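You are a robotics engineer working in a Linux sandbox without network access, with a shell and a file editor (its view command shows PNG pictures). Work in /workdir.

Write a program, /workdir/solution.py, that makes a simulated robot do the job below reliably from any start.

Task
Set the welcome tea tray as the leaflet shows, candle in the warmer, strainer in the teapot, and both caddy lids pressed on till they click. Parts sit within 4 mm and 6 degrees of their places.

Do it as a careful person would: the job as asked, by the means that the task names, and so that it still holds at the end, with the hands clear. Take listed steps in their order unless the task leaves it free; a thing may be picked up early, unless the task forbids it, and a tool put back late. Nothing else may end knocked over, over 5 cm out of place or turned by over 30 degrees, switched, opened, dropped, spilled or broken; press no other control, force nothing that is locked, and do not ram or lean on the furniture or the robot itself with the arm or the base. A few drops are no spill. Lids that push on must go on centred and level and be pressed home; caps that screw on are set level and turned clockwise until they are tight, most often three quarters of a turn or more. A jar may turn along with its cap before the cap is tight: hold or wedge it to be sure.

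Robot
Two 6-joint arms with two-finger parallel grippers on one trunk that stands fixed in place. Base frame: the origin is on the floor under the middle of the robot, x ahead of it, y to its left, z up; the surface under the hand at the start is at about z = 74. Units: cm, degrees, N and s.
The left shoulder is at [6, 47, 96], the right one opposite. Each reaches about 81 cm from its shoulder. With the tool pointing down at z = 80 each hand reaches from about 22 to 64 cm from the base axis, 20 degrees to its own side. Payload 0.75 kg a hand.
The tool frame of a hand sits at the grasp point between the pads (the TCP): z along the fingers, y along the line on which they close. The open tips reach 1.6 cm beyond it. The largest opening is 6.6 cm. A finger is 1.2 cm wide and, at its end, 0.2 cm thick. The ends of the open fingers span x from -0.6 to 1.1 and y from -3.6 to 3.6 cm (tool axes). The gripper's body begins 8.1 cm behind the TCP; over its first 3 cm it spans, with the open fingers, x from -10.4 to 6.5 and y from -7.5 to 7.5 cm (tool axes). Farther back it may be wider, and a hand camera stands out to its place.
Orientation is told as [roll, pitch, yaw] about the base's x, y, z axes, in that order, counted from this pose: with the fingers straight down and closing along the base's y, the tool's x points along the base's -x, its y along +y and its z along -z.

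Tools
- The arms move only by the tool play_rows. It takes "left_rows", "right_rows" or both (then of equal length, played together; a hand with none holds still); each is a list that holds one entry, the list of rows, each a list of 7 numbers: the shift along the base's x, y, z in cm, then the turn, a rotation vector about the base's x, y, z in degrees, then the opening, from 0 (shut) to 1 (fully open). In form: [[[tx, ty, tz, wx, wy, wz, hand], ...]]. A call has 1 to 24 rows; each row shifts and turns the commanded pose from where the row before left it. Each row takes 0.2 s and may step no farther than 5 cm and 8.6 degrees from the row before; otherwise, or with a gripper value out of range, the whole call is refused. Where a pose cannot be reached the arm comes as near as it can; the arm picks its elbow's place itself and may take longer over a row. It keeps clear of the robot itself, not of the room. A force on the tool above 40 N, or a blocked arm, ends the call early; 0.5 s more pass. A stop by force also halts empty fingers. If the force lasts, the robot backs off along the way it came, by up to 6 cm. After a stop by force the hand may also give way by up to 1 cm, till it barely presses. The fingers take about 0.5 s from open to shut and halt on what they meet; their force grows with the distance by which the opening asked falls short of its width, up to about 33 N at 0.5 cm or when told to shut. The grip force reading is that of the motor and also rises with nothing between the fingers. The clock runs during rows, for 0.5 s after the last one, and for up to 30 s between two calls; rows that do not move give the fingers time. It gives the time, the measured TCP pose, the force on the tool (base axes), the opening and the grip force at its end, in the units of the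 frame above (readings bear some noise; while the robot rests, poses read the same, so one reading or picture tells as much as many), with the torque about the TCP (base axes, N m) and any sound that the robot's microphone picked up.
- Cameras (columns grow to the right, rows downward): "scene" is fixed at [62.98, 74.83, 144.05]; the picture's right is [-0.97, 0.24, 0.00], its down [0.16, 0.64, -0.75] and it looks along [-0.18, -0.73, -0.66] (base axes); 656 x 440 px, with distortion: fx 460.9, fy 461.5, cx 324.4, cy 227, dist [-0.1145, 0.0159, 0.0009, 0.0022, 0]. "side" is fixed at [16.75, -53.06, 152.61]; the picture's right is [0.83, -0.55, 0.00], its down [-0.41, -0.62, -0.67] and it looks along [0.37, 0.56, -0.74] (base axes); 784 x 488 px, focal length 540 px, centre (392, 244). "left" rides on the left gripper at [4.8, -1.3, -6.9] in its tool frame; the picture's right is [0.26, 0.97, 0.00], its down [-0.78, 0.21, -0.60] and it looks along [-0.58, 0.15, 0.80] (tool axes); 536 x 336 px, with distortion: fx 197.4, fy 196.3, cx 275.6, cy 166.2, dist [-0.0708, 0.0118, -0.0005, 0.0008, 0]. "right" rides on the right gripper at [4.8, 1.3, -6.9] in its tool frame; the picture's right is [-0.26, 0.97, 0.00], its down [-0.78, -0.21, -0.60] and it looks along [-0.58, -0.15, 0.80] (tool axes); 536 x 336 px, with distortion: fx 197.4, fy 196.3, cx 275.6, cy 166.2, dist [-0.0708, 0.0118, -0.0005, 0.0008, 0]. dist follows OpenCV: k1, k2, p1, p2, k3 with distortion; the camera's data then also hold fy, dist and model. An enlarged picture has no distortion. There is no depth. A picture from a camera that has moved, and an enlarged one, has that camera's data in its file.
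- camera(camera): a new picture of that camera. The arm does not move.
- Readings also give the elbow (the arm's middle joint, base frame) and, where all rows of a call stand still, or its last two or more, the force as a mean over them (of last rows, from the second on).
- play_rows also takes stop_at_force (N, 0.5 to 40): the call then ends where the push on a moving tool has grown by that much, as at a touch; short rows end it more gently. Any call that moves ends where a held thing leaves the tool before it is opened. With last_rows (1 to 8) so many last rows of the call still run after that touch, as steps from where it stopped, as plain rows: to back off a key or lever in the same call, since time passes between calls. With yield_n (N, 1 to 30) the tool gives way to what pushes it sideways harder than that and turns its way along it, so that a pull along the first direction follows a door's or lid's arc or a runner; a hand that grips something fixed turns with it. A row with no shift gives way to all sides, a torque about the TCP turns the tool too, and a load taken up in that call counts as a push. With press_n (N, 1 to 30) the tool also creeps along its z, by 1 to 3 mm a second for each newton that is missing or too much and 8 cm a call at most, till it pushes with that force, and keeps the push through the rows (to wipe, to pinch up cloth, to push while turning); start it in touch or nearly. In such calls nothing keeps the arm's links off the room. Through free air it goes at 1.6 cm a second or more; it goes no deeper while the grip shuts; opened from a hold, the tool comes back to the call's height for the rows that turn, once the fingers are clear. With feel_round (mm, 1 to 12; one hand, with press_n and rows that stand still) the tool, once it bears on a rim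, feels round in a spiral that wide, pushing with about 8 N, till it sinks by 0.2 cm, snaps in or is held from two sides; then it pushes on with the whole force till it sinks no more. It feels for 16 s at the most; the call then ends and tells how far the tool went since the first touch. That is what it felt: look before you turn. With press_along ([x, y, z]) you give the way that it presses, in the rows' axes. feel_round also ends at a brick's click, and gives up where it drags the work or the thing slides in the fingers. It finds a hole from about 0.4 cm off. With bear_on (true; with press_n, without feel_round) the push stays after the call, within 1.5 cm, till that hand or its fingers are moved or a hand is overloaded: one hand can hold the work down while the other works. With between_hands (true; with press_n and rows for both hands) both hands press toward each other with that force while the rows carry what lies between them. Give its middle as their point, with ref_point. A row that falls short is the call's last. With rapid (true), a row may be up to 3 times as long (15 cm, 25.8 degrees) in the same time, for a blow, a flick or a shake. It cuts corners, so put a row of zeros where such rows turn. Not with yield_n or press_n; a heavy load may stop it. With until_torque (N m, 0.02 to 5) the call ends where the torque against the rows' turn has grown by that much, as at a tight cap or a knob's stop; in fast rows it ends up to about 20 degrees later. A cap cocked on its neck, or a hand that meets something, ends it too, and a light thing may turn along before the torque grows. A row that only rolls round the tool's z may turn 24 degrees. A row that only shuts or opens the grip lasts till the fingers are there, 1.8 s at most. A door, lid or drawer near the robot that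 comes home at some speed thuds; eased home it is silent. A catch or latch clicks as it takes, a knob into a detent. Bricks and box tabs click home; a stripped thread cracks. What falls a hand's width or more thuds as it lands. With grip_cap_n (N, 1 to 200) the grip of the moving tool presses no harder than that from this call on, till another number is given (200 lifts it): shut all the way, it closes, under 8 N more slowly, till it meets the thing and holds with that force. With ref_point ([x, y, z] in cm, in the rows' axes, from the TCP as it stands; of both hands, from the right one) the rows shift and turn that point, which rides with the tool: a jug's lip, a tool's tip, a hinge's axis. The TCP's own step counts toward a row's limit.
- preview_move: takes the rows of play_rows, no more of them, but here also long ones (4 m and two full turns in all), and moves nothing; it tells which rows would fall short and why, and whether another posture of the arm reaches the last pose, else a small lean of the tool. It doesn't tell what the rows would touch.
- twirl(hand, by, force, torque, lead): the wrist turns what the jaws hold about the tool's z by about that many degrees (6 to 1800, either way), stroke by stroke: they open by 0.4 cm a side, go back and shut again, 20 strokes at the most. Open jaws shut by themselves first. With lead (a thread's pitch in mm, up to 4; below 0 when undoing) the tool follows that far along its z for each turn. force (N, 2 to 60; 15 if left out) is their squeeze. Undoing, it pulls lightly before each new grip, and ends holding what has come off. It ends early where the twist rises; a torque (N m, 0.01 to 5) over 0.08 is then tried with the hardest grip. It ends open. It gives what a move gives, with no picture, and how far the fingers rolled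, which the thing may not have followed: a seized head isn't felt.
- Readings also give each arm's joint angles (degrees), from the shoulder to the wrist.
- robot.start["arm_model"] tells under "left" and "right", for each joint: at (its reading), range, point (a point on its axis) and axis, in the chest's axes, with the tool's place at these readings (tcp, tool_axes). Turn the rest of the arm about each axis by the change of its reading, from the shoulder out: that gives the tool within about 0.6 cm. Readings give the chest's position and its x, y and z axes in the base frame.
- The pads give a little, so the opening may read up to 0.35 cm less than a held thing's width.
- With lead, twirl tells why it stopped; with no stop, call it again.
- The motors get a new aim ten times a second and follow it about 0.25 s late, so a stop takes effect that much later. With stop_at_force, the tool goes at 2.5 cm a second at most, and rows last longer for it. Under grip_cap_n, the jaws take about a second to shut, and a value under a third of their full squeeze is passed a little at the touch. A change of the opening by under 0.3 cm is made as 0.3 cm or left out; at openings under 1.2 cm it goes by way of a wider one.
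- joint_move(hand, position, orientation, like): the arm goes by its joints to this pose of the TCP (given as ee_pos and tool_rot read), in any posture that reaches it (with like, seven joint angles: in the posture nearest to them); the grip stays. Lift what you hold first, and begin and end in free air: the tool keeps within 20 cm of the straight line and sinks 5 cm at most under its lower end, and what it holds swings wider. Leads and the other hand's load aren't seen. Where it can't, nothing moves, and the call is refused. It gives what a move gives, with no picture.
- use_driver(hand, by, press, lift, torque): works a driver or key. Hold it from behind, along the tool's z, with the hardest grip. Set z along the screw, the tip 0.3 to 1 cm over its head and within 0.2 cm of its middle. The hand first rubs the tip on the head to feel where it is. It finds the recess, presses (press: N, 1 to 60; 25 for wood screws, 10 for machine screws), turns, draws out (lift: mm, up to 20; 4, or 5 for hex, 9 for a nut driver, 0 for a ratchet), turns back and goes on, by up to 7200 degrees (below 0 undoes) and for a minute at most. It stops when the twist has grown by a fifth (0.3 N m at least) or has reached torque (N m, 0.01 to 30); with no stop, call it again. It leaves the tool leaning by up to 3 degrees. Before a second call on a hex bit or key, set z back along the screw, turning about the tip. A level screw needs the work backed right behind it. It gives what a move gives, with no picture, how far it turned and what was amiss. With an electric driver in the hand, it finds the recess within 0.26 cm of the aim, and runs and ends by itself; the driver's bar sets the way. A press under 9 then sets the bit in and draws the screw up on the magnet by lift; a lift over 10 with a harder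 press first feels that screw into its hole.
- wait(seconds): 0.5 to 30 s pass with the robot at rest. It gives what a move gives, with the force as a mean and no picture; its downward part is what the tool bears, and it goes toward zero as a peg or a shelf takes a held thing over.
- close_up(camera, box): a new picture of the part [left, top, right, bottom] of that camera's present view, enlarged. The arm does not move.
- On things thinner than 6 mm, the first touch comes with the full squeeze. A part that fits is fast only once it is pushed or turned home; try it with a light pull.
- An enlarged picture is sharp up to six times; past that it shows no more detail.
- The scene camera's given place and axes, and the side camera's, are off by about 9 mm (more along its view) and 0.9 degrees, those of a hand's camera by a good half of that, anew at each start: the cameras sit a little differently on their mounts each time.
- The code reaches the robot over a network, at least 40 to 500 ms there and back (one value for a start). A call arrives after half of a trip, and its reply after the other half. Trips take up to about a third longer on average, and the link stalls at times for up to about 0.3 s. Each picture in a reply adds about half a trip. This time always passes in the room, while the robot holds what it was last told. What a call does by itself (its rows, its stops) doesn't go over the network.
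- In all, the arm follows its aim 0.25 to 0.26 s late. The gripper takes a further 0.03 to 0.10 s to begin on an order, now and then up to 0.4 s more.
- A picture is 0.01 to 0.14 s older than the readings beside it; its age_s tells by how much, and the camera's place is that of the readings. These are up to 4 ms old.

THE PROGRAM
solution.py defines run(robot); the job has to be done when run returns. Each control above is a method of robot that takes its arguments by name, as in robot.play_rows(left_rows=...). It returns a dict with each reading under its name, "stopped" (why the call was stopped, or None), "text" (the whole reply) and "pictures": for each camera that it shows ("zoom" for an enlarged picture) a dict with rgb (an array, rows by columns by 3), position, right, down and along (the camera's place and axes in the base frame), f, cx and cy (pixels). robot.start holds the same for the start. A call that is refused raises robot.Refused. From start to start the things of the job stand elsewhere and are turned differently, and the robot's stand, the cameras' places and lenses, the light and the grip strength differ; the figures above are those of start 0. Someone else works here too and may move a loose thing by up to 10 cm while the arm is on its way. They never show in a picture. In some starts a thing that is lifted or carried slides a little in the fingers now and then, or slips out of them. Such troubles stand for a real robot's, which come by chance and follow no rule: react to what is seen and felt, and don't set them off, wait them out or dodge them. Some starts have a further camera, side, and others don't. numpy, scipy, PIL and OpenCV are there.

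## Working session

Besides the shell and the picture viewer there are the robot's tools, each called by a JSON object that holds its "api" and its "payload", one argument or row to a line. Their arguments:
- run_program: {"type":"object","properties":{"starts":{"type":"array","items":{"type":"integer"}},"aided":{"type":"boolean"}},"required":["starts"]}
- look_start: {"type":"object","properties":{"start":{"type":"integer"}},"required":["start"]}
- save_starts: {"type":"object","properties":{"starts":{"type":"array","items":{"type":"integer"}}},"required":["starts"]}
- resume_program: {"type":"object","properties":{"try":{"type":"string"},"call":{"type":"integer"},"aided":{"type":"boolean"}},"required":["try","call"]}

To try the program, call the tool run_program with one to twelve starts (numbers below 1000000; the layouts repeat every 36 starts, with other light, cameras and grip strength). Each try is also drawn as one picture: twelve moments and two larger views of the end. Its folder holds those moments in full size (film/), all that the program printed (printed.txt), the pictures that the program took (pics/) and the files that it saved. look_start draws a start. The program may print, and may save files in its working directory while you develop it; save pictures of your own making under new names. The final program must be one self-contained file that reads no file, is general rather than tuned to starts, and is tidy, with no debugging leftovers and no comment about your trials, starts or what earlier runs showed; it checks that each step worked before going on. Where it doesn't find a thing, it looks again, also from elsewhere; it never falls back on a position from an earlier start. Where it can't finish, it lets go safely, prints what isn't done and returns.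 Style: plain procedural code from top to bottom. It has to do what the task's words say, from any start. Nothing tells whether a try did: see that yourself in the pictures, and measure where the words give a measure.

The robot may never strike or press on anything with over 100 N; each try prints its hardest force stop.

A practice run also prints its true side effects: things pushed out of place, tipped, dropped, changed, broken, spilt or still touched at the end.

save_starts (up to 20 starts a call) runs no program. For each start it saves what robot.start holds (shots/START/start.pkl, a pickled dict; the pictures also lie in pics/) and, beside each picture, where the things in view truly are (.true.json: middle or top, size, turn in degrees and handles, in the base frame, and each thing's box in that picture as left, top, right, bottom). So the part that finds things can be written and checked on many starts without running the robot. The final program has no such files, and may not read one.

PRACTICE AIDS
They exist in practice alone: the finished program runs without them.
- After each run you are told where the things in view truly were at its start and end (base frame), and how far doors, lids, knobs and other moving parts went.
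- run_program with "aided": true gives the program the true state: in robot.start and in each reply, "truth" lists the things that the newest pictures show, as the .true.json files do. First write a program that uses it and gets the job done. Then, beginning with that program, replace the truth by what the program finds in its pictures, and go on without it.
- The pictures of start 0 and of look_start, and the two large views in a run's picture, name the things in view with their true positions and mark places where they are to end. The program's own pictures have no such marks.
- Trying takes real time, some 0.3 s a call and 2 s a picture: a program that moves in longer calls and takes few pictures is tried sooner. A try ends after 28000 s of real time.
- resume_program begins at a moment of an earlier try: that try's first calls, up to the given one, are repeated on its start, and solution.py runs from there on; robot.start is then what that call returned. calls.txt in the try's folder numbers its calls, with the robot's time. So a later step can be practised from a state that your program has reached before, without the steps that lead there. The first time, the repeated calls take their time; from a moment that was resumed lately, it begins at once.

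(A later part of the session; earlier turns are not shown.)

```bash
cd /workdir && cat src/g_plan.py src/h_survey.py
```

```text
# ------------------------------------------------------------------ planning grips and ways

# How a thing is taken: how far beside its axis (a wall is pinched), the fingertips' height over its foot, its width
# there, the opening on the way, the squeeze, and the hand's greatest tilt.
Grip = collections.namedtuple("Grip", "beside height width opening squeeze tilt")
GRIPS = {"warmer": Grip(4.4, 2.6, 0.37, 2.6, 200, 36), "candle": Grip(0, 0.95, 3.78, 5.2, 15, 42),
         "ring": Grip(3.22, 1.0, 0.25, 2.2, 200, 36), "teapot": Grip(0, 6.85, 6.0, 6.6, 200, 42),
         "strainer": Grip(0, 4.3, 4.92, 6.2, 20, 48), "lid": Grip(0, 1.9, 1.6, 3.4, 25, 48),
         "caddy": Grip(0, 3.4, 4.38, 6.0, 20, 54), "cap": Grip(0, 0.45, 4.7, 6.2, 15, 54),
         "cup": Grip(0, 3.7, 5.75, 6.6, 20, 54), "milk": Grip(0, 1.4, 3.6, 5.0, 7, 54),
         "tray": Grip(0, 1.65, TRAY_RIM, 2.4, 200, 30)}
# In the tool frame: the point of the pads that grips, and the corner of the shut fingertips that presses.
PAD, TIP = np.array([0.55, 0, 1.3]), np.array([0.8, 0, 1.6])
PUSHES = (10, 18, 26, 34, 42)
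TILTS, AZIMUTHS = np.arange(0, 55, 3.0), np.arange(0, 360, 10.0)
# The fingers open by this much at the least: to let go of a thing, and to get round it.
LET_GO, GET_ROUND = 0.5, 0.7
# A pose of the hand that costs more than this is a tight one.
TIGHT = 10.0
CLUTTER_HEIGHT = 9.0
# The robot's own stand reaches this far ahead and this high.
STAND = (21.0, 85.0)


@functools.cache
def grip_poses(kind):
    """The tool's poses in the thing's frame, by side, tilt and azimuth."""
    grip = GRIPS[kind]
    sides = (1, -1) if grip.beside else (0,)
    side, tilt, azimuth = np.meshgrid(sides, TILTS[TILTS <= grip.tilt], AZIMUTHS, indexing="ij")
    R = rot("z", azimuth) @ rot("y", -tilt) @ DOWN
    height = grip.height + R[..., 2, :] @ (PAD - (FINGER[0, 2], 0, FINGER[0, 0]))
    return pose(R, (side * grip.beside)[..., None] * R[..., 1] + height[..., None] * UP - R @ PAD)


def room(points, things, reach=5.0):
    """How far points are from the table, the stand, the clutter (taller at the back) and these things."""
    ahead, high = points[..., 0], points[..., 2] - TABLE
    clutter = lookup(WORLD["clutter"], (points[..., 1::-1] - AREA[0, ::-1]) / 0.5)
    clutter = np.maximum(clutter, high - CLUTTER_HEIGHT - 2 * (ahead - 75).clip(0))
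    stand = np.maximum(ahead - STAND[0], points[..., 2] - STAND[1])
    gaps = np.minimum(np.minimum(high, clutter), np.minimum(stand, reach))
    for thing in things:
        radius, height = extent(thing["kind"])
        x, y, z = thing["pose"][:3, 3]
        near = (abs(points[..., 0] - x) < radius + reach) & (abs(points[..., 1] - y) < radius + reach)
        near &= points[..., 2] < z + height + reach
        if near.any():
            gap = distance(thing["kind"], apply(inverse(thing["pose"]), points[near]), True)
            gaps[near] = np.minimum(gaps[near], gap)
    return gaps


def finger_points(width, step=0.25):
    """Points on the fingers' edges and faces, from the tips upward."""
    corners = finger_sections(np.r_[np.arange(1.6, -3.5, -step), -4.1, -4.7, -6, -7.2], width).swapaxes(0, 1)
    return np.concatenate([corners, (corners + np.roll(corners, 1, 2)) / 2], 2).reshape(-1, 3)


def body_room(hand, tools, things):
    """How far hand and forearm stay from everything at these poses of the tool."""
    elbows = arm_poses(hand, joint_angles(hand, tools))[0]
    wrists = tools[:, :3, 3] - HAND * tools[:, :3, 2]
    forearms = wrists[:, None] + np.linspace(0.15, 1, 6)[:, None] * (elbows - wrists)[:, None]
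    balls = np.concatenate([apply(tools, BALLS[:, :3]), forearms], 1)
    return (room(balls, things, 7.0) - np.r_[BALLS[:, 3], [3.5] * 6]).min(1)


def posture_costs(hand, tools):
    """Low where the joints are well within their ranges and the arm is not stretched; infinite out of reach."""
    q = readings_for(hand, tools)
    spare = (UPPER_ARM + FOREARM) * (1 - np.cos(np.radians(q[..., 2] - BEND).clip(0) / 2))
    limits = np.minimum(q - LOWEST, HIGHEST - q)[..., [1, 3, 4, 5]].min(-1)
    costs = 1.2 / (spare + 0.1) + 3 / np.maximum(limits, 0.1) + (q[..., 3] / 70) ** 2 + (q[..., 5] / 170) ** 2
    return np.where((spare > 0.25) & (limits > 1) & (q[..., 2] < 135), costs, np.inf)


def hold_costs(hand, tools, width, lift, others, own=(), margin=-0.12):
    """What these poses of the tool cost, with the fingers so far open, and to be left straight upward."""
    costs = (posture_costs(hand, tools) + posture_costs(hand, raised(tools, lift))) / 2
    able = np.isfinite(costs)
    if able.any():
        points = finger_points(width)
        fingers = (room(apply(tools[able], points), others, 1.5) + 0.15 * (points[:, 2] > 0.8)).min(1)
        gaps = np.minimum(fingers, body_room(hand, tools[able], others + list(own)) / 2 - 0.1)
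        costs[able] += np.where(gaps > margin, 0.5 / np.maximum(gaps, 0.04) + 50 * (0.04 - gaps).clip(0), np.inf)
    return costs


def grip_costs(hand, thing, T, width, lift):
    """What each way of holding the thing costs, were it at the pose T and to be lifted straight from there."""
    tools, others = T @ grip_poses(thing["kind"]), standing(thing, *riders(thing))
    tilts = TILTS[:tools.shape[1], None] / GRIPS[thing["kind"]].tilt
    return hold_costs(hand, tools, width, lift, others, [dict(thing, pose=T)]) + tilts ** 2


def release_width(thing):
    return min(GRIPS[thing["kind"]].width + LET_GO, OPEN)


def free_spots(thing, count=14):
    """Bare places on the table, clear of everything else, where the thing can be set down for a new grip."""
    points = grid(np.array([(WORLD["front"], -38), (72, 38)]), 1.5, TABLE + 1.0).reshape(-1, 3).astype(float)
    flat = [dict(other, pose=raised(other["pose"], TABLE - other["pose"][2, 3])) for other in standing(thing)]
    flat.append({"kind": "tray", "pose": WORLD.get("tray goal", THINGS["tray"]["pose"])})
    gaps = np.min([distance(other["kind"], apply(inverse(other["pose"]), points), True) for other in flat], 0)
    gaps = np.minimum(gaps, lookup(WORLD["clutter"], (points[:, 1::-1] - AREA[0, ::-1]) / 0.5))
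    gaps = np.minimum(gaps, points[:, 0] - WORLD["front"] - 0.5) - extent(thing["kind"])[0]
    reaches = np.array([np.linalg.norm(points[:, :2] - SHOULDER[hand][:2], axis=1) for hand in HANDS])
    spots = []
    for reach in (reaches.max(0), reaches[0], reaches[1]):
        worth = np.where(gaps > 0.8, np.minimum(gaps, 4) - np.maximum(reach - 50, 0) / 4, -np.inf)
        for _ in range(count // 3 + 1):
            if np.isfinite(worth.max()):
                best = points[np.argmax(worth)]
                worth[np.linalg.norm(points - best, axis=1) < 4] = -np.inf
                if not any(np.array_equal(best[:2], T[:2, 3]) for T in spots):
                    spots.append(upright(*best[:2]))
    return spots


def best_leg(kind, before, after):
    """The cheapest grip for both ends: its cost and its index at each end. Round things may turn on the way."""
    if kind == "teapot":
        index = np.unravel_index(np.argmin(before + after), before.shape)
        return (before + after)[index], index, index
    sums = before.min(2) + after.min(2)
    index = np.unravel_index(np.argmin(sums), sums.shape)
    return sums[index], index + (before[index].argmin(),), index + (after[index].argmin(),)


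def plan_leg(thing, place, rise, detour=False):
    """The next leg of a thing's way to its place: straight there, or to a free spot for a better grip."""
    kind, grip = thing["kind"], GRIPS[thing["kind"]]
    openings = (grip.opening, min(grip.width + GET_ROUND, OPEN))
    both = {hand: np.array([grip_costs(hand, thing, levelled(thing["pose"]), width, 2.0) + 4 * k
                            for k, width in enumerate(openings)]) for hand in HANDS}
    before = {hand: both[hand].min(0) for hand in HANDS}
    after = {hand: grip_costs(hand, thing, place, release_width(thing), rise + 0.5) for hand in HANDS}
    legs = [(*best_leg(kind, before[hand], after[hand] + (np.inf if detour else 0)), hand, place) for hand in HANDS]
    floor = min(before[hand].min() for hand in HANDS) + min(after[hand].min() for hand in HANDS)
    if detour or min(leg[0] for leg in legs) > floor + 5:
        for spot in free_spots(thing):
            between = {hand: grip_costs(hand, thing, spot, grip.opening, 2.0) for hand in HANDS}
            for turn in range(len(AZIMUTHS)) if kind == "teapot" else (0,):
                turned = {hand: np.roll(between[hand], -turn, 2) for hand in HANDS}
                rest = min(best_leg(kind, turned[hand], after[hand])[0] for hand in HANDS) + 2.5
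                for hand in HANDS:
                    cost, first, second = best_leg(kind, before[hand], turned[hand])
                    legs.append((cost + (min(rest, 40) if detour else rest), first, second, hand,
                                 spot @ pose(rot("z", AZIMUTHS[turn]))))
    cost, first, second, hand, end = min(legs, key=lambda leg: leg[0])
    return {"cost": cost, "hand": hand, "grip": grip_poses(kind)[first], "spot": None if end is place else end,
            "opening": openings[both[hand][(slice(None), *first)].argmin()]}


def plan_end(thing, places, rise, any_turn):
    """Which of these places suits the grip on a held thing best, and turned which way. None if none does."""
    turns = pose(rot("z", np.arange(0, 360, 5.0) if any_turn else np.zeros(1)))
    ends = (np.array(places)[:, None] @ turns).reshape(-1, 4, 4)
    costs = hold_costs(thing["hand"], ends @ inverse(thing["grip"]), release_width(thing), rise + 0.5,
                       standing(*riders(thing)), margin=-0.2)
    return ends[costs.argmin()] if np.isfinite(costs.min()) else None


def hardest_place(T):
    """What it costs to get at the worst place in the leaflet's order, with the tray at the pose T."""
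    filled, worst = [{"kind": "tray", "pose": T}], 0.0
    for step in STEPS:
        ends = [{"kind": KINDS[place], "pose": T @ seat_pose(place)} for place in step]
        for place, end in zip(step, ends):
            tools = end["pose"] @ grip_poses(end["kind"])[:, ::2 - (place == "candle")]
            worst = max(worst, min(hold_costs(hand, tools, release_width(end), SEATS[place][2] + 0.5, filled, [end]).min()
                                   for hand in HANDS))
            if worst > 1.5 * TIGHT:
                return np.inf
        filled += ends
    return worst


def swept_by_tray(end):
    """Points on the tray's sides on its way to this pose."""
    start, corners = THINGS["tray"]["pose"], np.array([(1, 1), (-1, 1), (-1, -1), (1, -1), (1, 1)]) * TRAY_HALF
    sides = [along(np.r_[a, z], np.r_[b, z], 0.7) for a, b in zip(corners, corners[1:]) for z in (0.4, 1.2, TRAY_TOP)]
    return np.vstack([apply(nudged(start, difference(end, start) * share), np.vstack(sides)) for share in (0.3, 0.65, 1)])


def in_the_way(points, gap):
    """The loose things that come so near to these points."""
    return [thing for thing in standing() if thing["kind"] != "tray" and not thing["seat"]
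            and distance(thing["kind"], apply(inverse(thing["pose"]), points)).min() < gap]


def plan_tray():
    """A pose close to the tray's first one from which all places can be filled in order. None if it is to stay."""
    T, home = THINGS["tray"]["pose"], WORLD["tray home"]
    best = (hardest_place(T), home if np.linalg.norm((T - home)[:3, 3]) > 4.8 else None)
    if best[0] < TIGHT:
        return None
    options = []
    for shift in [np.zeros(3)] + [rot("z", bearing) @ (far, 0, 0) for far in (2.2, 4.0) for bearing in range(90, 271, 30)]:
        for turn in range(-24, 25, 8):
            end = nudged(home, np.r_[shift, 0, 0, turn])
            points, step = swept_by_tray(end), difference(end, T)
            if room(points[points[:, 2] > TABLE + 2], []).min() > 0.5:
                options.append((np.linalg.norm(step[:3]) + abs(step[5]) / 3 + 3 * len(in_the_way(points, 0.8)), end))
    for _, end in sorted(options, key=lambda option: option[0]):
        cost = hardest_place(end)
        if cost < 0.6 * TIGHT:
            return end
        best = (cost + 3, end) if cost + 3 < best[0] else best
    return best[1]


def plan_pinch(end):
    """The hand and the grip on the rim with which the tray slides to this pose with little twisting."""
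    tray, (x, y) = THINGS["tray"], np.subtract(TRAY_HALF, TRAY_RIM / 2)
    places = np.array([upright(u, v, 0) for u in np.linspace(-12, 12, 7) for v in (-y, y)]
                      + [upright(u, v, 0, 90) for u in (-x, x) for v in np.linspace(-7.5, 7.5, 5)])
    grips = places[:, None, None] @ grip_poses("tray")[0, :, ::len(AZIMUTHS) // 2]
    step = difference(inverse(tray["pose"]) @ end, np.eye(4))
    slide = unit(np.r_[step[:2], 12 * np.radians(step[5])])
    twists = abs(12 * slide[2] - np.cross(places[:, :3, 3], slide * (1, 1, 0))[:, 2])
    costs = np.array([sum(hold_costs(hand, T @ grips, GRIPS["tray"].opening, 2.0, standing(tray), [dict(tray, pose=T)])
                          for T in (tray["pose"], end)) + twists[:, None, None] / 3
                      + (TILTS[:grips.shape[1], None] / 20) ** 2 for hand in HANDS])
    best = np.unravel_index(costs.argmin(), costs.shape)
    note("pinch", HANDS[best[0]], places[best[1], :2, 3], "tilt", TILTS[best[2]], "cost %.1f" % costs[best], "twist %.1f" % twists[best[1]])  #D
    if not np.isfinite(costs[best]):
        raise Trouble("no hand gets at the tray")
    return HANDS[best[0]], grips[best[1:]]


def carried_points(hand):
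    """Points on the fingers, and on the underside of what they hold, in the tool's frame."""
    points = [finger_points(max(ARMS[hand]["width"], ARMS[hand]["opening"] * OPEN), 1.2)]
    for thing in THINGS.values():
        if thing["held"] and thing["hand"] == hand:
            radius, height = extent(thing["kind"])
            rings = [(radius, 2.0), (radius / 2, 0)] if thing["kind"] == "teapot" else [(radius, 0), (radius / 2, 0)]
            points += [apply(thing["grip"], circle(0, 0, z, r, 1.2)[0]) for r, z in rings]
    return np.vstack(points)


def clear_levels(hand, tools, ends):
    """How high each pose on these ways has to be raised to pass over everything; less is asked near the ends."""
    points, things = carried_points(hand), standing()
    to_end = np.min([np.linalg.norm((tools - true_tool(hand, q))[..., :2, 3], axis=-1) for q in ends], 0)
    margin = np.minimum(1.0 + 0.3 * to_end, 2.2) if held_thing() else 2.4
    lift, step = np.full(tools.shape[:-2], 31.5), 16.0
    for _ in range(6):
        T = true_tool(hand, with_bent_elbow(hand, raised(tools, lift - step), ends)).reshape(-1, 4, 4)
        gaps = np.minimum(room(apply(T, points), things, 2.5).min(1), body_room(hand, T, things))
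        lift, step = lift - step * (gaps.reshape(lift.shape) > margin), step / 2
    return np.where(lift > 0, tools[..., 2, 3] + lift, 0)


def way_over(hand, goal):
    """Up, across and down to the goal. What is held goes round tall things if it can, so as to stay low."""
    ends, start = [ARMS[hand]["q"], within_reach(hand, goal)], true_tool(hand)
    count = int((abs(ends[1] - ends[0]) * (1, 1, 0.6, 0.3, 0.4, 0.2)).max() / 1.5) + 4
    tools = true_tool(hand, np.linspace(*ends, count))[None]
    if held_thing():
        low = raised(tools, min(start[2, 3], goal[2, 3]) - tools[..., 2, 3])
        bulges = np.outer([0, 0.15, -0.15, 0.3, -0.3, 0.45, -0.45], np.sin(np.linspace(0, np.pi, count)))
        tools = np.concatenate([tools, shifted(low, bulges[..., None] * np.cross(UP, (goal - start)[:3, 3]))])
    levels = clear_levels(hand, tools, ends)
    levels[:, [0, -1]] = np.maximum(levels[:, [0, -1]], (start[2, 3], goal[2, 3]))
    apart = abs(np.subtract.outer(np.arange(count), np.arange(count)))
    slack = np.where(np.isin(np.arange(count), (0, count - 1)), 0, 2)
    levels = (levels[:, None] - (apart - slack).clip(0) * (1.3 if held_thing() else 0.8)).max(2)
    tools = raised(tools, (levels - tools[..., 2, 3]).clip(0))
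    ways = with_bent_elbow(hand, tools, ends)
    places = true_tool(hand, ways)[..., :3, 3]
    heights = places[:, 1:, 2] - min(start[2, 3], goal[2, 3]) + 3
    costs = (np.linalg.norm(np.diff(places, axis=1), axis=2) * heights).sum(1)
    over_table = places[..., 0].min(1) > min(places[0, :, 0].min() - 0.5, WORLD["front"] + 4)
    good = over_table & (abs(np.diff(ways, axis=1)).max((1, 2)) < 16)
    best = np.where(good | (np.arange(len(ways)) == 0), costs, np.inf).argmin()
    up, down = (with_bent_elbow(hand, raised(T, np.linspace(0, lift, int(abs(lift) / 1.5) + 2)), ends)
                for T, lift in ((start, tools[best, 0, 2, 3] - start[2, 3]), (goal, tools[best, -1, 2, 3] - goal[2, 3])))
    return [*up[1:], *ways[best, 1:-1], *down[::-1]]


# ------------------------------------------------------------------ the first look round

# Where a hand looks from: bearing from its shoulder toward the middle, distance, height, tilt, turn.
PARKED = (0, 32, 102, -10, 0)
LOOKOUTS = [(16, 58, 98, 10, 30), (28, 60, 98, 15, -30), (44, 58, 98, 10, 10), (46, 40, 102, -15, -30),
            (30, 42, 100, -10, 50), (20, 33, 100, -15, 0)]
LAPS = [(0, 0, 0, 0, 0), (-6, -2, -1, 0, -25), (5, -4, -1, -5, 20)]


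def lookout(hand, bearing, reach, height, tilt, turn):
    place = SHOULDER[hand] + rot("z", SIDE[hand] * bearing) @ (reach, 0, height - SHOULDER[hand][2])
    return tool_pose(place, SIDE[hand] * (bearing + turn), tilt)


def travel(robot, hand, goal, pace=1.0):
    """Takes a hand over all things to the goal, with the other hand out of its way."""
    for other in HANDS:
        if other != hand and not ARMS[other]["parked"]:
            park(robot, other)
    ARMS[hand]["parked"] = False
    if ARMS[hand]["astray"]:
        move(robot, hand, with_bent_elbow(hand, raised(true_tool(hand), np.arange(1, 5.0)), [ARMS[hand]["q"]]), 0.5)
        go_by_joints(robot, hand, arm_poses(hand, ARMS[hand]["aim"])[1])
    move(robot, hand, way_over(hand, goal), pace)


def park(robot, hand):
    ARMS[hand]["opening"] = 1.0
    move(robot, hand, way_over(hand, lookout(hand, *PARKED)))
    ARMS[hand]["parked"] = True


def walk_round(robot, lap):
    """Takes a picture from each lookout of both hands; each lap from other sides. The arms begin and end parked."""
    views = []
    for hand in HANDS:
        for numbers in np.vstack([np.add(LOOKOUTS, LAPS[lap % len(LAPS)]), PARKED]):
            move(robot, hand, [joint_angles(hand, lookout(hand, *numbers))])
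            views.append(take_view(robot, hand))
    return views


def start_up(robot):
    for store in (THINGS, WORLD, SOUNDS):
        store.clear()
    WORLD["doubt"] = np.eye(24 + 6 * len(KINDS))
    for hand in HANDS:
        ARMS[hand] = {"errors": np.zeros(12), "opening": 1.0, "parked": True}
    for hand in HANDS:
        go_by_joints(robot, hand, lookout(hand, *PARKED))


def calibrate(views):
    """Finds the tray and, from how it shows in the views, the errors of both arms. False if it does not show."""
    for hand in HANDS:
        own = [view for view in views if view["hand"] == hand]
        calibrate_mount(hand, own)
        learn_table_colour(hand, [prepare(view) for view in own])
    spotted = sorted(((spot_tray(view), view) for view in views), key=lambda pair: -pair[0][0])
    T = spotted[0][0][1]
    for tries in (4000, 1000):
        tray = put_on_map("tray", T, 2.0 if tries > 1000 else 0.5)
        for hand in HANDS:
            forget(hand, np.diag(np.r_[OFFSETS, SLACK] ** 2))
        good = {view["hand"] for (score, _), view in spotted if score > 0.25 and agreement(observe(view, tries)) > 0.5}
        T = tray["pose"]
    return len(good) == len(HANDS)


def map_things(views):
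    """Finds the things that are not on the map yet, and refines everything with them."""
    for _ in range(2):
        missing = [name for name in KINDS if name not in THINGS]
        if missing:
            for name, guess in spot_things(views, missing).items():
                put_on_map(name, guess["pose"])
            for view in views:
                observe(view)
    map_clutter(views)


def survey(robot):
    """Calibrates the arms and maps the table, with more laps if something does not show."""
    views = []
    for lap in range(len(LAPS)):
        new = walk_round(robot, lap)
        views += new
        if "clutter" in WORLD or calibrate(views):
            for view in new:
                prepare(view)
            map_things(views)
            WORLD["tray home"] = THINGS["tray"]["pose"]
            if len(THINGS) == len(KINDS):
                break
    for view in views: snapshot(view)  #D
    return "clutter" in WORLD
```

```bash
cd /workdir && cat src/i_looks.py src/j_hands.py
```

```text
# ------------------------------------------------------------------ keeping track of things

def look(robot, hand):
    """Takes a picture into the filter. What does not show where the map has it counts as lost."""
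    view = prepare(take_view(robot, hand))
    view["found"] = observe(view)
    view["pose"] = camera_pose(view)
    for name, (share, count) in view["found"].items():
        if share < 0.2 and count >= 40 and (name == "tray" or not things_on(THINGS[name])):
            note("   LOST", name, "%.2f" % share, count)  #D
            THINGS[name]["lost"] = True
    snapshot(view)  #D
    return view


def doubt_of(thing, sideways, upward, tilt):
    return spread(sideways, upward, tilt, 6 if thing["kind"] in ("teapot", "tray") else 0.01)


def try_pose(views, thing, T, doubt, tries=0):
    """The pose near T that fits the views best, and the share of the thing's edges that show there."""
    kept, thing["pose"] = thing["pose"], T
    share = refit(views, thing, doubt, tries)
    T, thing["pose"] = thing["pose"], kept
    return share, T


def locate(robot, hand, thing):
    """Makes sure that the thing is where the map has it, and corrects small shifts."""
    view = look(robot, hand)
    doubt = doubt_of(thing, 0.5, 0.3, 5) if thing["askew"] else doubt_of(thing, 0.5, 0.02, 0.1)
    share, T = try_pose([view], thing, thing["pose"], doubt, 600)
    step = difference(T, thing["pose"])
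    note("   locate %.2f" % share, step)  #D
    thing["lost"] = share < 0.4
    if thing["lost"]:
        raise Trouble(f"the {thing['name']} is not where it was")
    if np.linalg.norm(step[:3]) > 0.2 or np.linalg.norm(step[3:]) > 2:
        thing["pose"] = T
        forget(thing["name"], doubt / 6)
        observe(view)


def look_in_hand(robot, thing):
    """Finds how the held thing sits in the fingers. Gives the step by which it has slid."""
    view = look(robot, thing["hand"])
    tool = true_tool(thing["hand"], view["q"])
    T, R = tool @ thing["grip"], tool[:3, :3]
    J = np.block([[R, np.radians(np.cross(R.T, T[:3, 3] - apply(tool, PAD)).T)], [np.zeros((3, 3)), R]])
    share, seen = try_pose([view], thing, T, J @ np.diag(np.square([0.2, 0.06, 0.2, 2.5, 4, 2.5])) @ J.T, 400)
    if share < 0.6:
        wide = try_pose([view], thing, T, J @ np.diag(np.square([0.5, 0.1, 0.5, 5, 14, 7])) @ J.T, 3000)
        share, seen = wide if wide[0] > share + 0.05 else (share, seen)
    step = difference(inverse(tool) @ seen, thing["grip"])
    note("   in hand %.2f" % share, step)  #D
    if share < 0.4:
        raise Trouble(f"the {thing['name']} does not show in the hand")
    thing.update(grip=inverse(tool) @ seen, pose=seen)
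    return step


def foot_height(thing, T, end):
    """How far the highest point of the thing's foot is over where it would be at the end."""
    return T[2, 3] - end[2, 3] + section(thing["kind"])[1, 0] * np.sin(np.radians(lean(T)))


def sits_right(thing, T, place):
    step = difference(T, place_of(place))
    turned = thing["kind"] == "teapot" and abs(step[5]) > 3.5
    return np.hypot(*step[:2]) < 0.35 and abs(step[2]) < 0.3 and foot_height(thing, T, place_of(place)) < 0.45 and not turned


def enter(thing, T, level):
    """Puts a thing on the map as it was seen, with what rides on it, and notes whether it is in its place."""
    seat = thing["seat"]
    if seat and sits_right(thing, T, seat):
        T = pose(levelled(T)[:3, :3], (*T[:2, 3], place_of(seat)[2, 3] - CLICK * thing["clicked"]))
        put_on_map(thing["name"], T, 0.07, 0.02, 0.1, SEATS[seat][0])
    else:
        thing.update(seat=None, clicked=False)
        put_on_map(thing["name"], T, 0.3, *((0.01, 0.05) if level else (0.25, 3.0)), beside="tray")
    for rider in riders(thing):
        enter(rider, place_of(rider["seat"]), True)


def viewpoints(hand, point, height=27.0):
    """Poses from which the hand's camera looks down on a point of the table, from three sides."""
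    for turn in (0, 35, -35):
        tilts = np.arange(-20, 41, 10.0)
        tools = tool_pose(np.zeros(3), heading(point - SHOULDER[hand]) + turn, tilts)
        cameras = tools @ ARMS[hand]["mount"]
        tools[:, :3, 3] = (*point[:2], TABLE) + height * cameras[:, :3, 2] / cameras[:, 2:3, 2] - cameras[:, :3, 3]
        costs = np.where(tools[:, 0, 3] > STAND[0], hold_costs(hand, tools, OPEN, 1.0, standing()) + tilts / 8, np.inf)
        if np.isfinite(costs.min()):
            yield tools[costs.argmin()]


def hand_for(point):
    """The hand that holds something, else the one that is nearer to the point."""
    if held_thing():
        return held_thing()["hand"]
    return min(HANDS, key=lambda hand: np.linalg.norm(point - SHOULDER[hand]) + 10 * ARMS[hand]["parked"])


def recognise(views, thing, area):
    """Looks for a lost thing: where it was, on the table, or askew on something else. True if it shows."""
    name = thing["name"]
    guesses = [spot_things(views, [name], area, floor).get(name) for floor in (TABLE, TABLE + TRAY_DECK)]
    best = (0.5, None, True)
    for guess in [thing] + [guess for guess in guesses if guess]:
        T = guess["pose"]
        seen = sorted(views, key=lambda view: -len(outline(view, guess, standing(thing), 8.0)[0]))[:3]
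        stays = guess is thing and thing["seat"] is not None
        if stays or abs(T[2, 3] - TABLE) < 0.1:
            share, level = try_pose(seen, thing, T, doubt_of(thing, 0.1 if stays else 0.4, 0.02, 0.1), 500)
            best = max(best, (share + 0.15 * stays, level, True), key=lambda fit: fit[0])
            note("   recognise level %.2f" % share, level[:3, 3], stays)  #D
        share, askew = try_pose(seen, thing, T, doubt_of(thing, 0.6, 0.5, 9), 1500)
        note("   recognise askew %.2f" % share, askew[:3, 3], "lean %.0f" % lean(askew))  #D
        best = max(best, (share - 0.08, askew, False), key=lambda fit: fit[0])
    if best[1] is None:
        return False
    seat = thing["seat"]
    enter(thing, *best[1:])
    if seat and not thing["seat"] and SEATS[seat][0] != "tray":
        THINGS[SEATS[seat][0]]["lost"] = True
    return True


def recognise_tray(view):
    """Looks for the tray, with all that sits on it, round where it was. True if it shows."""
    tray, kept = THINGS["tray"], THINGS["tray"]["pose"]
    group = [tray] + [thing for thing in standing() if thing["seat"] and not thing["lost"]]
    on_tray, best = [inverse(kept) @ thing["pose"] for thing in group], (0.5, kept)
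    spotted = spot_tray(view)[1]
    if spotted[:, 0] @ kept[:, 0] < 0:
        spotted = spotted @ upright(0, 0, 0, 180)
    for T, doubts in ((kept, [0.5]), (spotted, [2.0, 0.6]), (kept, [5.0, 2.0, 0.6])):
        for sideways in doubts + [0.2]:
            for thing, local in zip(group, on_tray):
                thing["pose"] = T @ local
            search(view, tray, group, list(THINGS.values()), spread(sideways, 0.01, 0.01, 3 * sideways), 4000)
            T = tray["pose"]
        best = max(best, try_pose([view], tray, T, spread(0.3, 0.02, 0.05, 1.0)), key=lambda fit: fit[0])
        note("   recognise tray %.2f" % best[0], difference(best[1], kept))  #D
        if best[0] > 0.64:
            break
    for thing, local in zip(group, on_tray):
        thing["pose"] = best[1] @ local
        if best[1] is not kept:
            put_on_map(thing["name"], thing["pose"], 0.2 if thing is tray else 0.07, beside="tray")
    return best[1] is not kept


def find_again(robot, thing):
    """Looks for a lost thing from three sides, then over the whole table. What does not show leaves the map."""
    point, views = thing["pose"][:3, 3], []
    hand = hand_for(point)
    area = np.clip(point[:2] + [(-16, -16), (16, 16)], *AREA)
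    note("find", thing["name"], hand, point)  #D
    if not held_thing():
        ARMS[hand]["opening"] = 1.0
    for T in viewpoints(hand, point, 33.0 if held_thing() else 27.0):
        travel(robot, hand, T)
        views.append(look(robot, hand))
        if recognise_tray(views[-1]) if thing["kind"] == "tray" else recognise(views, thing, area):
            observe(views[-1])
            return
    if thing["kind"] == "tray":
        raise Trouble("the tray does not show")
    for lap in range(2):
        park(robot, hand)
        for view in walk_round(robot, lap):
            observe(prepare(view))
            views.append(dict(view, pose=camera_pose(view)))
        if recognise(views, thing, AREA):
            return
    for other in things_on(thing):
        other.update(seat=None, lost=True)
    del THINGS[thing["name"]]


# ------------------------------------------------------------------ taking, setting down and pressing

def clearance(thing):
    """How far the fingertips have to rise from their grip to be over the thing."""
    return extent(thing["kind"])[1] - GRIPS[thing["kind"]].height


def grasp(robot, thing, hand, grip, opening):
    """Shuts the fingers on a thing as planned. Gives the thing's pose in the tool."""
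    rule = GRIPS[thing["kind"]]
    ARMS[hand]["opening"] = opening / OPEN
    travel(robot, hand, raised(levelled(thing["pose"]) @ grip, clearance(thing) + 2.5))
    locate(robot, hand, thing)
    aside = min((opening - rule.width) / 2.8, 0.22)
    steer(robot, hand, raised(thing["pose"] @ grip, clearance(thing) + 0.5), PAD, 0.7 * aside, 0.35, 3)
    steer(robot, hand, thing["pose"] @ grip, PAD, 0.25, 0.25, 2)
    locate(robot, hand, thing)
    miss = steer(robot, hand, thing["pose"] @ grip, PAD, 0.22, 0.17, 3)
    if np.linalg.norm(miss) > 0.6:
        raise Trouble(f"the hand does not get at the {thing['name']}")
    held = inverse(true_tool(hand)) @ thing["pose"]
    SOUNDS.clear()
    set_fingers(robot, hand, 0, rule.squeeze)
    note("   grip miss", miss, "width", ARMS[hand]["width"])  #D
    if not max(rule.width - 0.65, 0.06) < ARMS[hand]["width"] < rule.width + 0.4:
        set_fingers(robot, hand, opening)
        thing["lost"] = True
        raise Trouble(f"the grip on the {thing['name']} failed")
    # The fingers centre the thing between them as they shut.
    held[1, 3] = inverse(grip)[1, 3] + (held[1, :3] - inverse(grip)[1, :3]) @ -apply(grip, PAD)
    return held


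def take(robot, leg):
    """Takes a thing and lifts it."""
    thing, hand = leg["thing"], leg["hand"]
    held = grasp(robot, thing, hand, leg["grip"], leg["opening"])
    depth = SEATS[thing["seat"]][2] if thing["seat"] else 0.0
    thing.update(grip=held, held=True, hand=hand, width=ARMS[hand]["width"], seat=None, goal=leg["place"],
                 spot=leg["spot"], stalls=0)
    for rider in riders(thing):
        rider["lost"] = True
    rise_by(robot, hand, depth + 2.0, 0.4)


def slide_tray(robot, end, hand, grip):
    """Pinches the tray's rim and slides the tray over the table to this pose."""
    tray, arm = THINGS["tray"], ARMS[hand]
    held = grasp(robot, tray, hand, grip, GRIPS["tray"].opening)
    tray["lost"] = True
    move(robot, hand, straight_way(hand, true_tool(hand), end @ inverse(held)), 0.25, free=False)
    aim_through(robot, hand, [arm["q"] - arm["sag"]], 0.5)
    T = true_tool(hand) @ held
    note("   slid", difference(T, tray["pose"]), "of", difference(end, tray["pose"]))  #D
    tray["pose"] = upright(*T[:2, 3], yaw=heading(T[:, 0]))
    set_fingers(robot, hand, GRIPS["tray"].opening)
    rise_by(robot, hand, 3.0)


def destination(thing):
    """Where the held thing goes: the name of its place, or None for a spot on the table, and its pose there."""
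    goal, any_turn = thing["goal"], thing["kind"] != "teapot"
    if thing["spot"] is not None and thing["stalls"] < 2:
        end = plan_end(thing, [thing["spot"]], 0.0, any_turn)
        if end is not None:
            return None, end
    elif thing["spot"] is None and thing["stalls"] < 3:
        end = plan_end(thing, [place_of(goal)], SEATS[goal][2], any_turn)
        if end is not None:
            return goal, end
    spots = free_spots(thing)
    end = plan_end(thing, spots, 0.0, True) if spots else None
    if end is None:
        raise Trouble(f"there is no room for the {thing['name']}")
    return None, end


def lower(robot, thing, end, rise, aside):
    """Brings the foot of the held thing over its end, and lowers it till it is down or bears on the rim."""
    hand, foot = thing["hand"], thing["grip"][:3, 3]
    end = nudged(end, np.r_[aside, 0, 0, 0, 0])
    goal = end @ inverse(thing["grip"])
    for _ in range(4):
        miss = difference(true_tool(hand) @ thing["grip"], end)
        aligned = np.hypot(*miss[:2]) < (0.08 if rise else 0.3) and np.linalg.norm(miss[3:]) < 2.4
        if miss[2] < rise - 0.3 or aligned and miss[2] < rise + 1.0:
            break
        move(robot, hand, way_to(hand, raised(goal, rise + 0.45), foot), 0.5)
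    for height in ([rise - 0.9] if rise > 1 else []) + [-0.15, -0.45]:
        move(robot, hand, way_to(hand, raised(goal, height), foot), 0.3, free=False)
        left = apply(true_tool(hand), foot) - end[:3, 3]
        note("   lower from", miss[:3], "to %.2f" % height, "left", left)  #D
        if left[2] < 0.15 or rise and left[2] > rise - 0.15:
            break


def is_down(thing, end, rise):
    """Whether the whole foot of the held thing is below the rim or, where there is none, on the table."""
    step, highest = difference(thing["pose"], end), foot_height(thing, thing["pose"], end)
    note("   down?", step[:3], "highest %.2f" % highest, "lean %.1f" % lean(thing["pose"]))  #D
    return step[2] < 0.35 and highest < rise - 0.1 and np.hypot(*step[:2]) < 0.4 if rise else step[2] < 0.9


def centre(robot, thing, place):
    """Uses the play in a seat of the stack to bring the held thing nearer to the place that the leaflet gives."""
    hand, foot = thing["hand"], thing["grip"][:3, 3]
    miss = (apply(true_tool(hand), foot) - (THINGS["tray"]["pose"] @ seat_pose(place))[:3, 3]) * (1, 1, 0)
    if np.linalg.norm(miss) > 0.13:
        goal = shifted(true_tool(hand), 0.1 * UP - unit(miss) * min(np.linalg.norm(miss), 0.3))
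        move(robot, hand, way_to(hand, goal, foot), 0.3, free=False)
        note("   centre", miss, "->", apply(true_tool(hand), foot) - (THINGS["tray"]["pose"] @ seat_pose(place))[:3, 3])  #D


def let_go(robot, thing, place):
    """Opens the fingers, rises, and looks at the thing. Unless it plainly stands as it should, it counts as lost."""
    hand, tool, rule = thing["hand"], true_tool(thing["hand"]), GRIPS[thing["kind"]]
    T, others = tool @ thing["grip"], standing(*riders(thing))
    widths = [width for width in np.linspace(rule.opening, release_width(thing), 5)
              if room(apply(tool, finger_points(width)), others).min() > 0.15]
    set_fingers(robot, hand, max(widths + [release_width(thing)]))
    thing.update(pose=T, held=False, lost=True, seat=place)
    note("   sprang", apply(inverse(tool) @ true_tool(hand), PAD) - PAD, len(widths))  #D
    if abs(apply(inverse(tool) @ true_tool(hand), PAD)[1]) > 0.2:
        steer(robot, hand, tool, PAD, 0.2, 0.5, 2)
    move(robot, hand, straight_way(hand, true_tool(hand), raised(tool, clearance(thing) + 2.5)), 0.5)
    view = look(robot, hand)
    foot = place_of(place)[:3, 3] if place else (*T[:2, 3], TABLE)
    share, level = try_pose([view], thing, pose(levelled(T)[:3, :3], foot), doubt_of(thing, 0.1 if place else 0.3, 0.05, 0.4), 300)
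    other, askew = try_pose([view], thing, T, doubt_of(thing, 0.3, 0.3, 5), 1500)
    note("   let go level %.2f" % share, level[:3, 3] - foot, "askew %.2f" % other, askew[:3, 3] - foot, "lean %.1f" % lean(askew), "turn %.1f" % (difference(level, place_of(place))[5] if place == "teapot" else 0))  #D
    T = level if share > other - 0.12 else askew
    if max(share, other) > 0.4 and (not place or sits_right(thing, T, place)):
        enter(thing, T, T is level)
        observe(view)
    note("   seat", thing["seat"], "lost", thing["lost"])  #D


def set_down(robot, thing):
    """Carries the held thing to its destination and sets it down. It stays in the hand if that needs a new plan."""
    hand = thing["hand"]
    place, end = destination(thing)
    rise, turn = (SEATS[place][2], inverse(place_of(place)) @ end) if place else (0.0, None)
    note("  set down", thing["name"], place, end[:3, 3])  #D
    travel(robot, hand, raised(end, rise + 2.0) @ inverse(thing["grip"]), 0.8)
    slid = look_in_hand(robot, thing)
    if place and THINGS["tray"]["lost"] or np.linalg.norm(slid[3:]) > 7:
        return
    if place:
        end = place_of(place) @ turn
        steer(robot, hand, raised(end, rise + 0.8) @ inverse(thing["grip"]), thing["grip"][:3, 3], 0.2, 0.3, 1)
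        look_in_hand(robot, thing)
    # A foot that bears on a rim slides away from the shoulder, so it is aimed a little short.
    inward = unit((SHOULDER[hand] - end[:3, 3])[:2])
    for attempt in range(3):
        end = place_of(place) @ turn if place else end
        aside = 0.04 * inward + 0.1 * thing["stalls"] ** 0.5 * rot("z", 120 * attempt + 60 * thing["stalls"])[:2, :2] @ inward
        lower(robot, thing, end, rise, aside)
        look_in_hand(robot, thing)
        if is_down(thing, place_of(place) if place else end, rise):
            if place in ("ring", "teapot", "strainer", "lid"):
                centre(robot, thing, place)
            let_go(robot, thing, place)
            return
        rise_by(robot, hand, max(end[2, 3] + rise + 0.6 - thing["pose"][2, 3], 0.4))
    thing["stalls"] += 1


def heard_click():
    return any(word in sound for sound in SOUNDS for word in ("snap", "click"))


def press_home(robot, cap):
    """Presses on the middle of a caddy's lid with the shut fingertips, harder and harder, till it clicks."""
    R = grip_poses("cap")[..., :3, :3]
    tools = pose(R, apply(cap["pose"], UP * extent("cap")[1]) - R @ TIP)
    costs = np.array([hold_costs(hand, tools, 0.0, 2.5, standing(cap, THINGS[SEATS[cap["seat"]][0]]))
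                      + (TILTS[:, None] / 25) ** 2 + ARMS[hand]["parked"]
                      + 3 * (readings_for(hand, tools)[..., 1] - HIGHEST[1] + 7).clip(0) for hand in HANDS])
    best = np.unravel_index(costs.argmin(), costs.shape)
    hand, turned = HANDS[best[0]], R[best[1:]]
    if not np.isfinite(costs[best]):
        raise Trouble(f"no hand gets at the {cap['name']}")
    note("press", cap["name"], hand, "tilt", TILTS[best[2]], "cost %.1f" % costs[best])  #D
    travel(robot, hand, raised(tools[best[1:]], 2.5))
    locate(robot, hand, cap)
    set_fingers(robot, hand, 0, 10)
    goal = pose(turned, apply(cap["pose"], UP * extent("cap")[1]) - turned @ TIP)
    steer(robot, hand, raised(goal, 0.5), TIP, 0.2, 0.3, 3)
    move(robot, hand, way_to(hand, raised(goal, -0.25), TIP), 0.3, free=False)
    aim, q = ARMS[hand]["aim"], ARMS[hand]["q"]
    for force in PUSHES:
        reply = aim_through(robot, hand, [np.minimum(aim + push_offsets(hand, q, TIP, force), HIGHEST)], 0.3)
        drift = apply(true_tool(hand), TIP) - apply(goal, TIP)
        note("   push", force, reply[hand + "_contact_force"], "drift", drift, "dq", ARMS[hand]["q"] - q, SOUNDS)  #D
        if heard_click() or np.hypot(*drift[:2]) > 1.1:
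            break
    aim_through(robot, hand, [aim], 0.5)
    rise_by(robot, hand, 3.0)


def recover(robot):
    """After trouble: notes whether a held thing is gone, and lifts the hands off the work."""
    take_readings(robot.wait(seconds=0.5))
    thing = held_thing()
    if thing:
        hand = thing["hand"]
        thing["stalls"] += 1
        if ARMS[hand]["width"] < max(thing["width"] - 0.8, 0.06):
            T = true_tool(hand) @ thing["grip"]
            thing.update(pose=upright(*T[:2, 3], yaw=heading(T[:, 0])), held=False, lost=True)
            ARMS[hand]["opening"] = GRIPS[thing["kind"]].opening / OPEN
    for hand in HANDS:
        if room(apply(true_tool(hand), carried_points(hand)), standing()).min() < 1.5:
            rise_by(robot, hand, 4.0)
```

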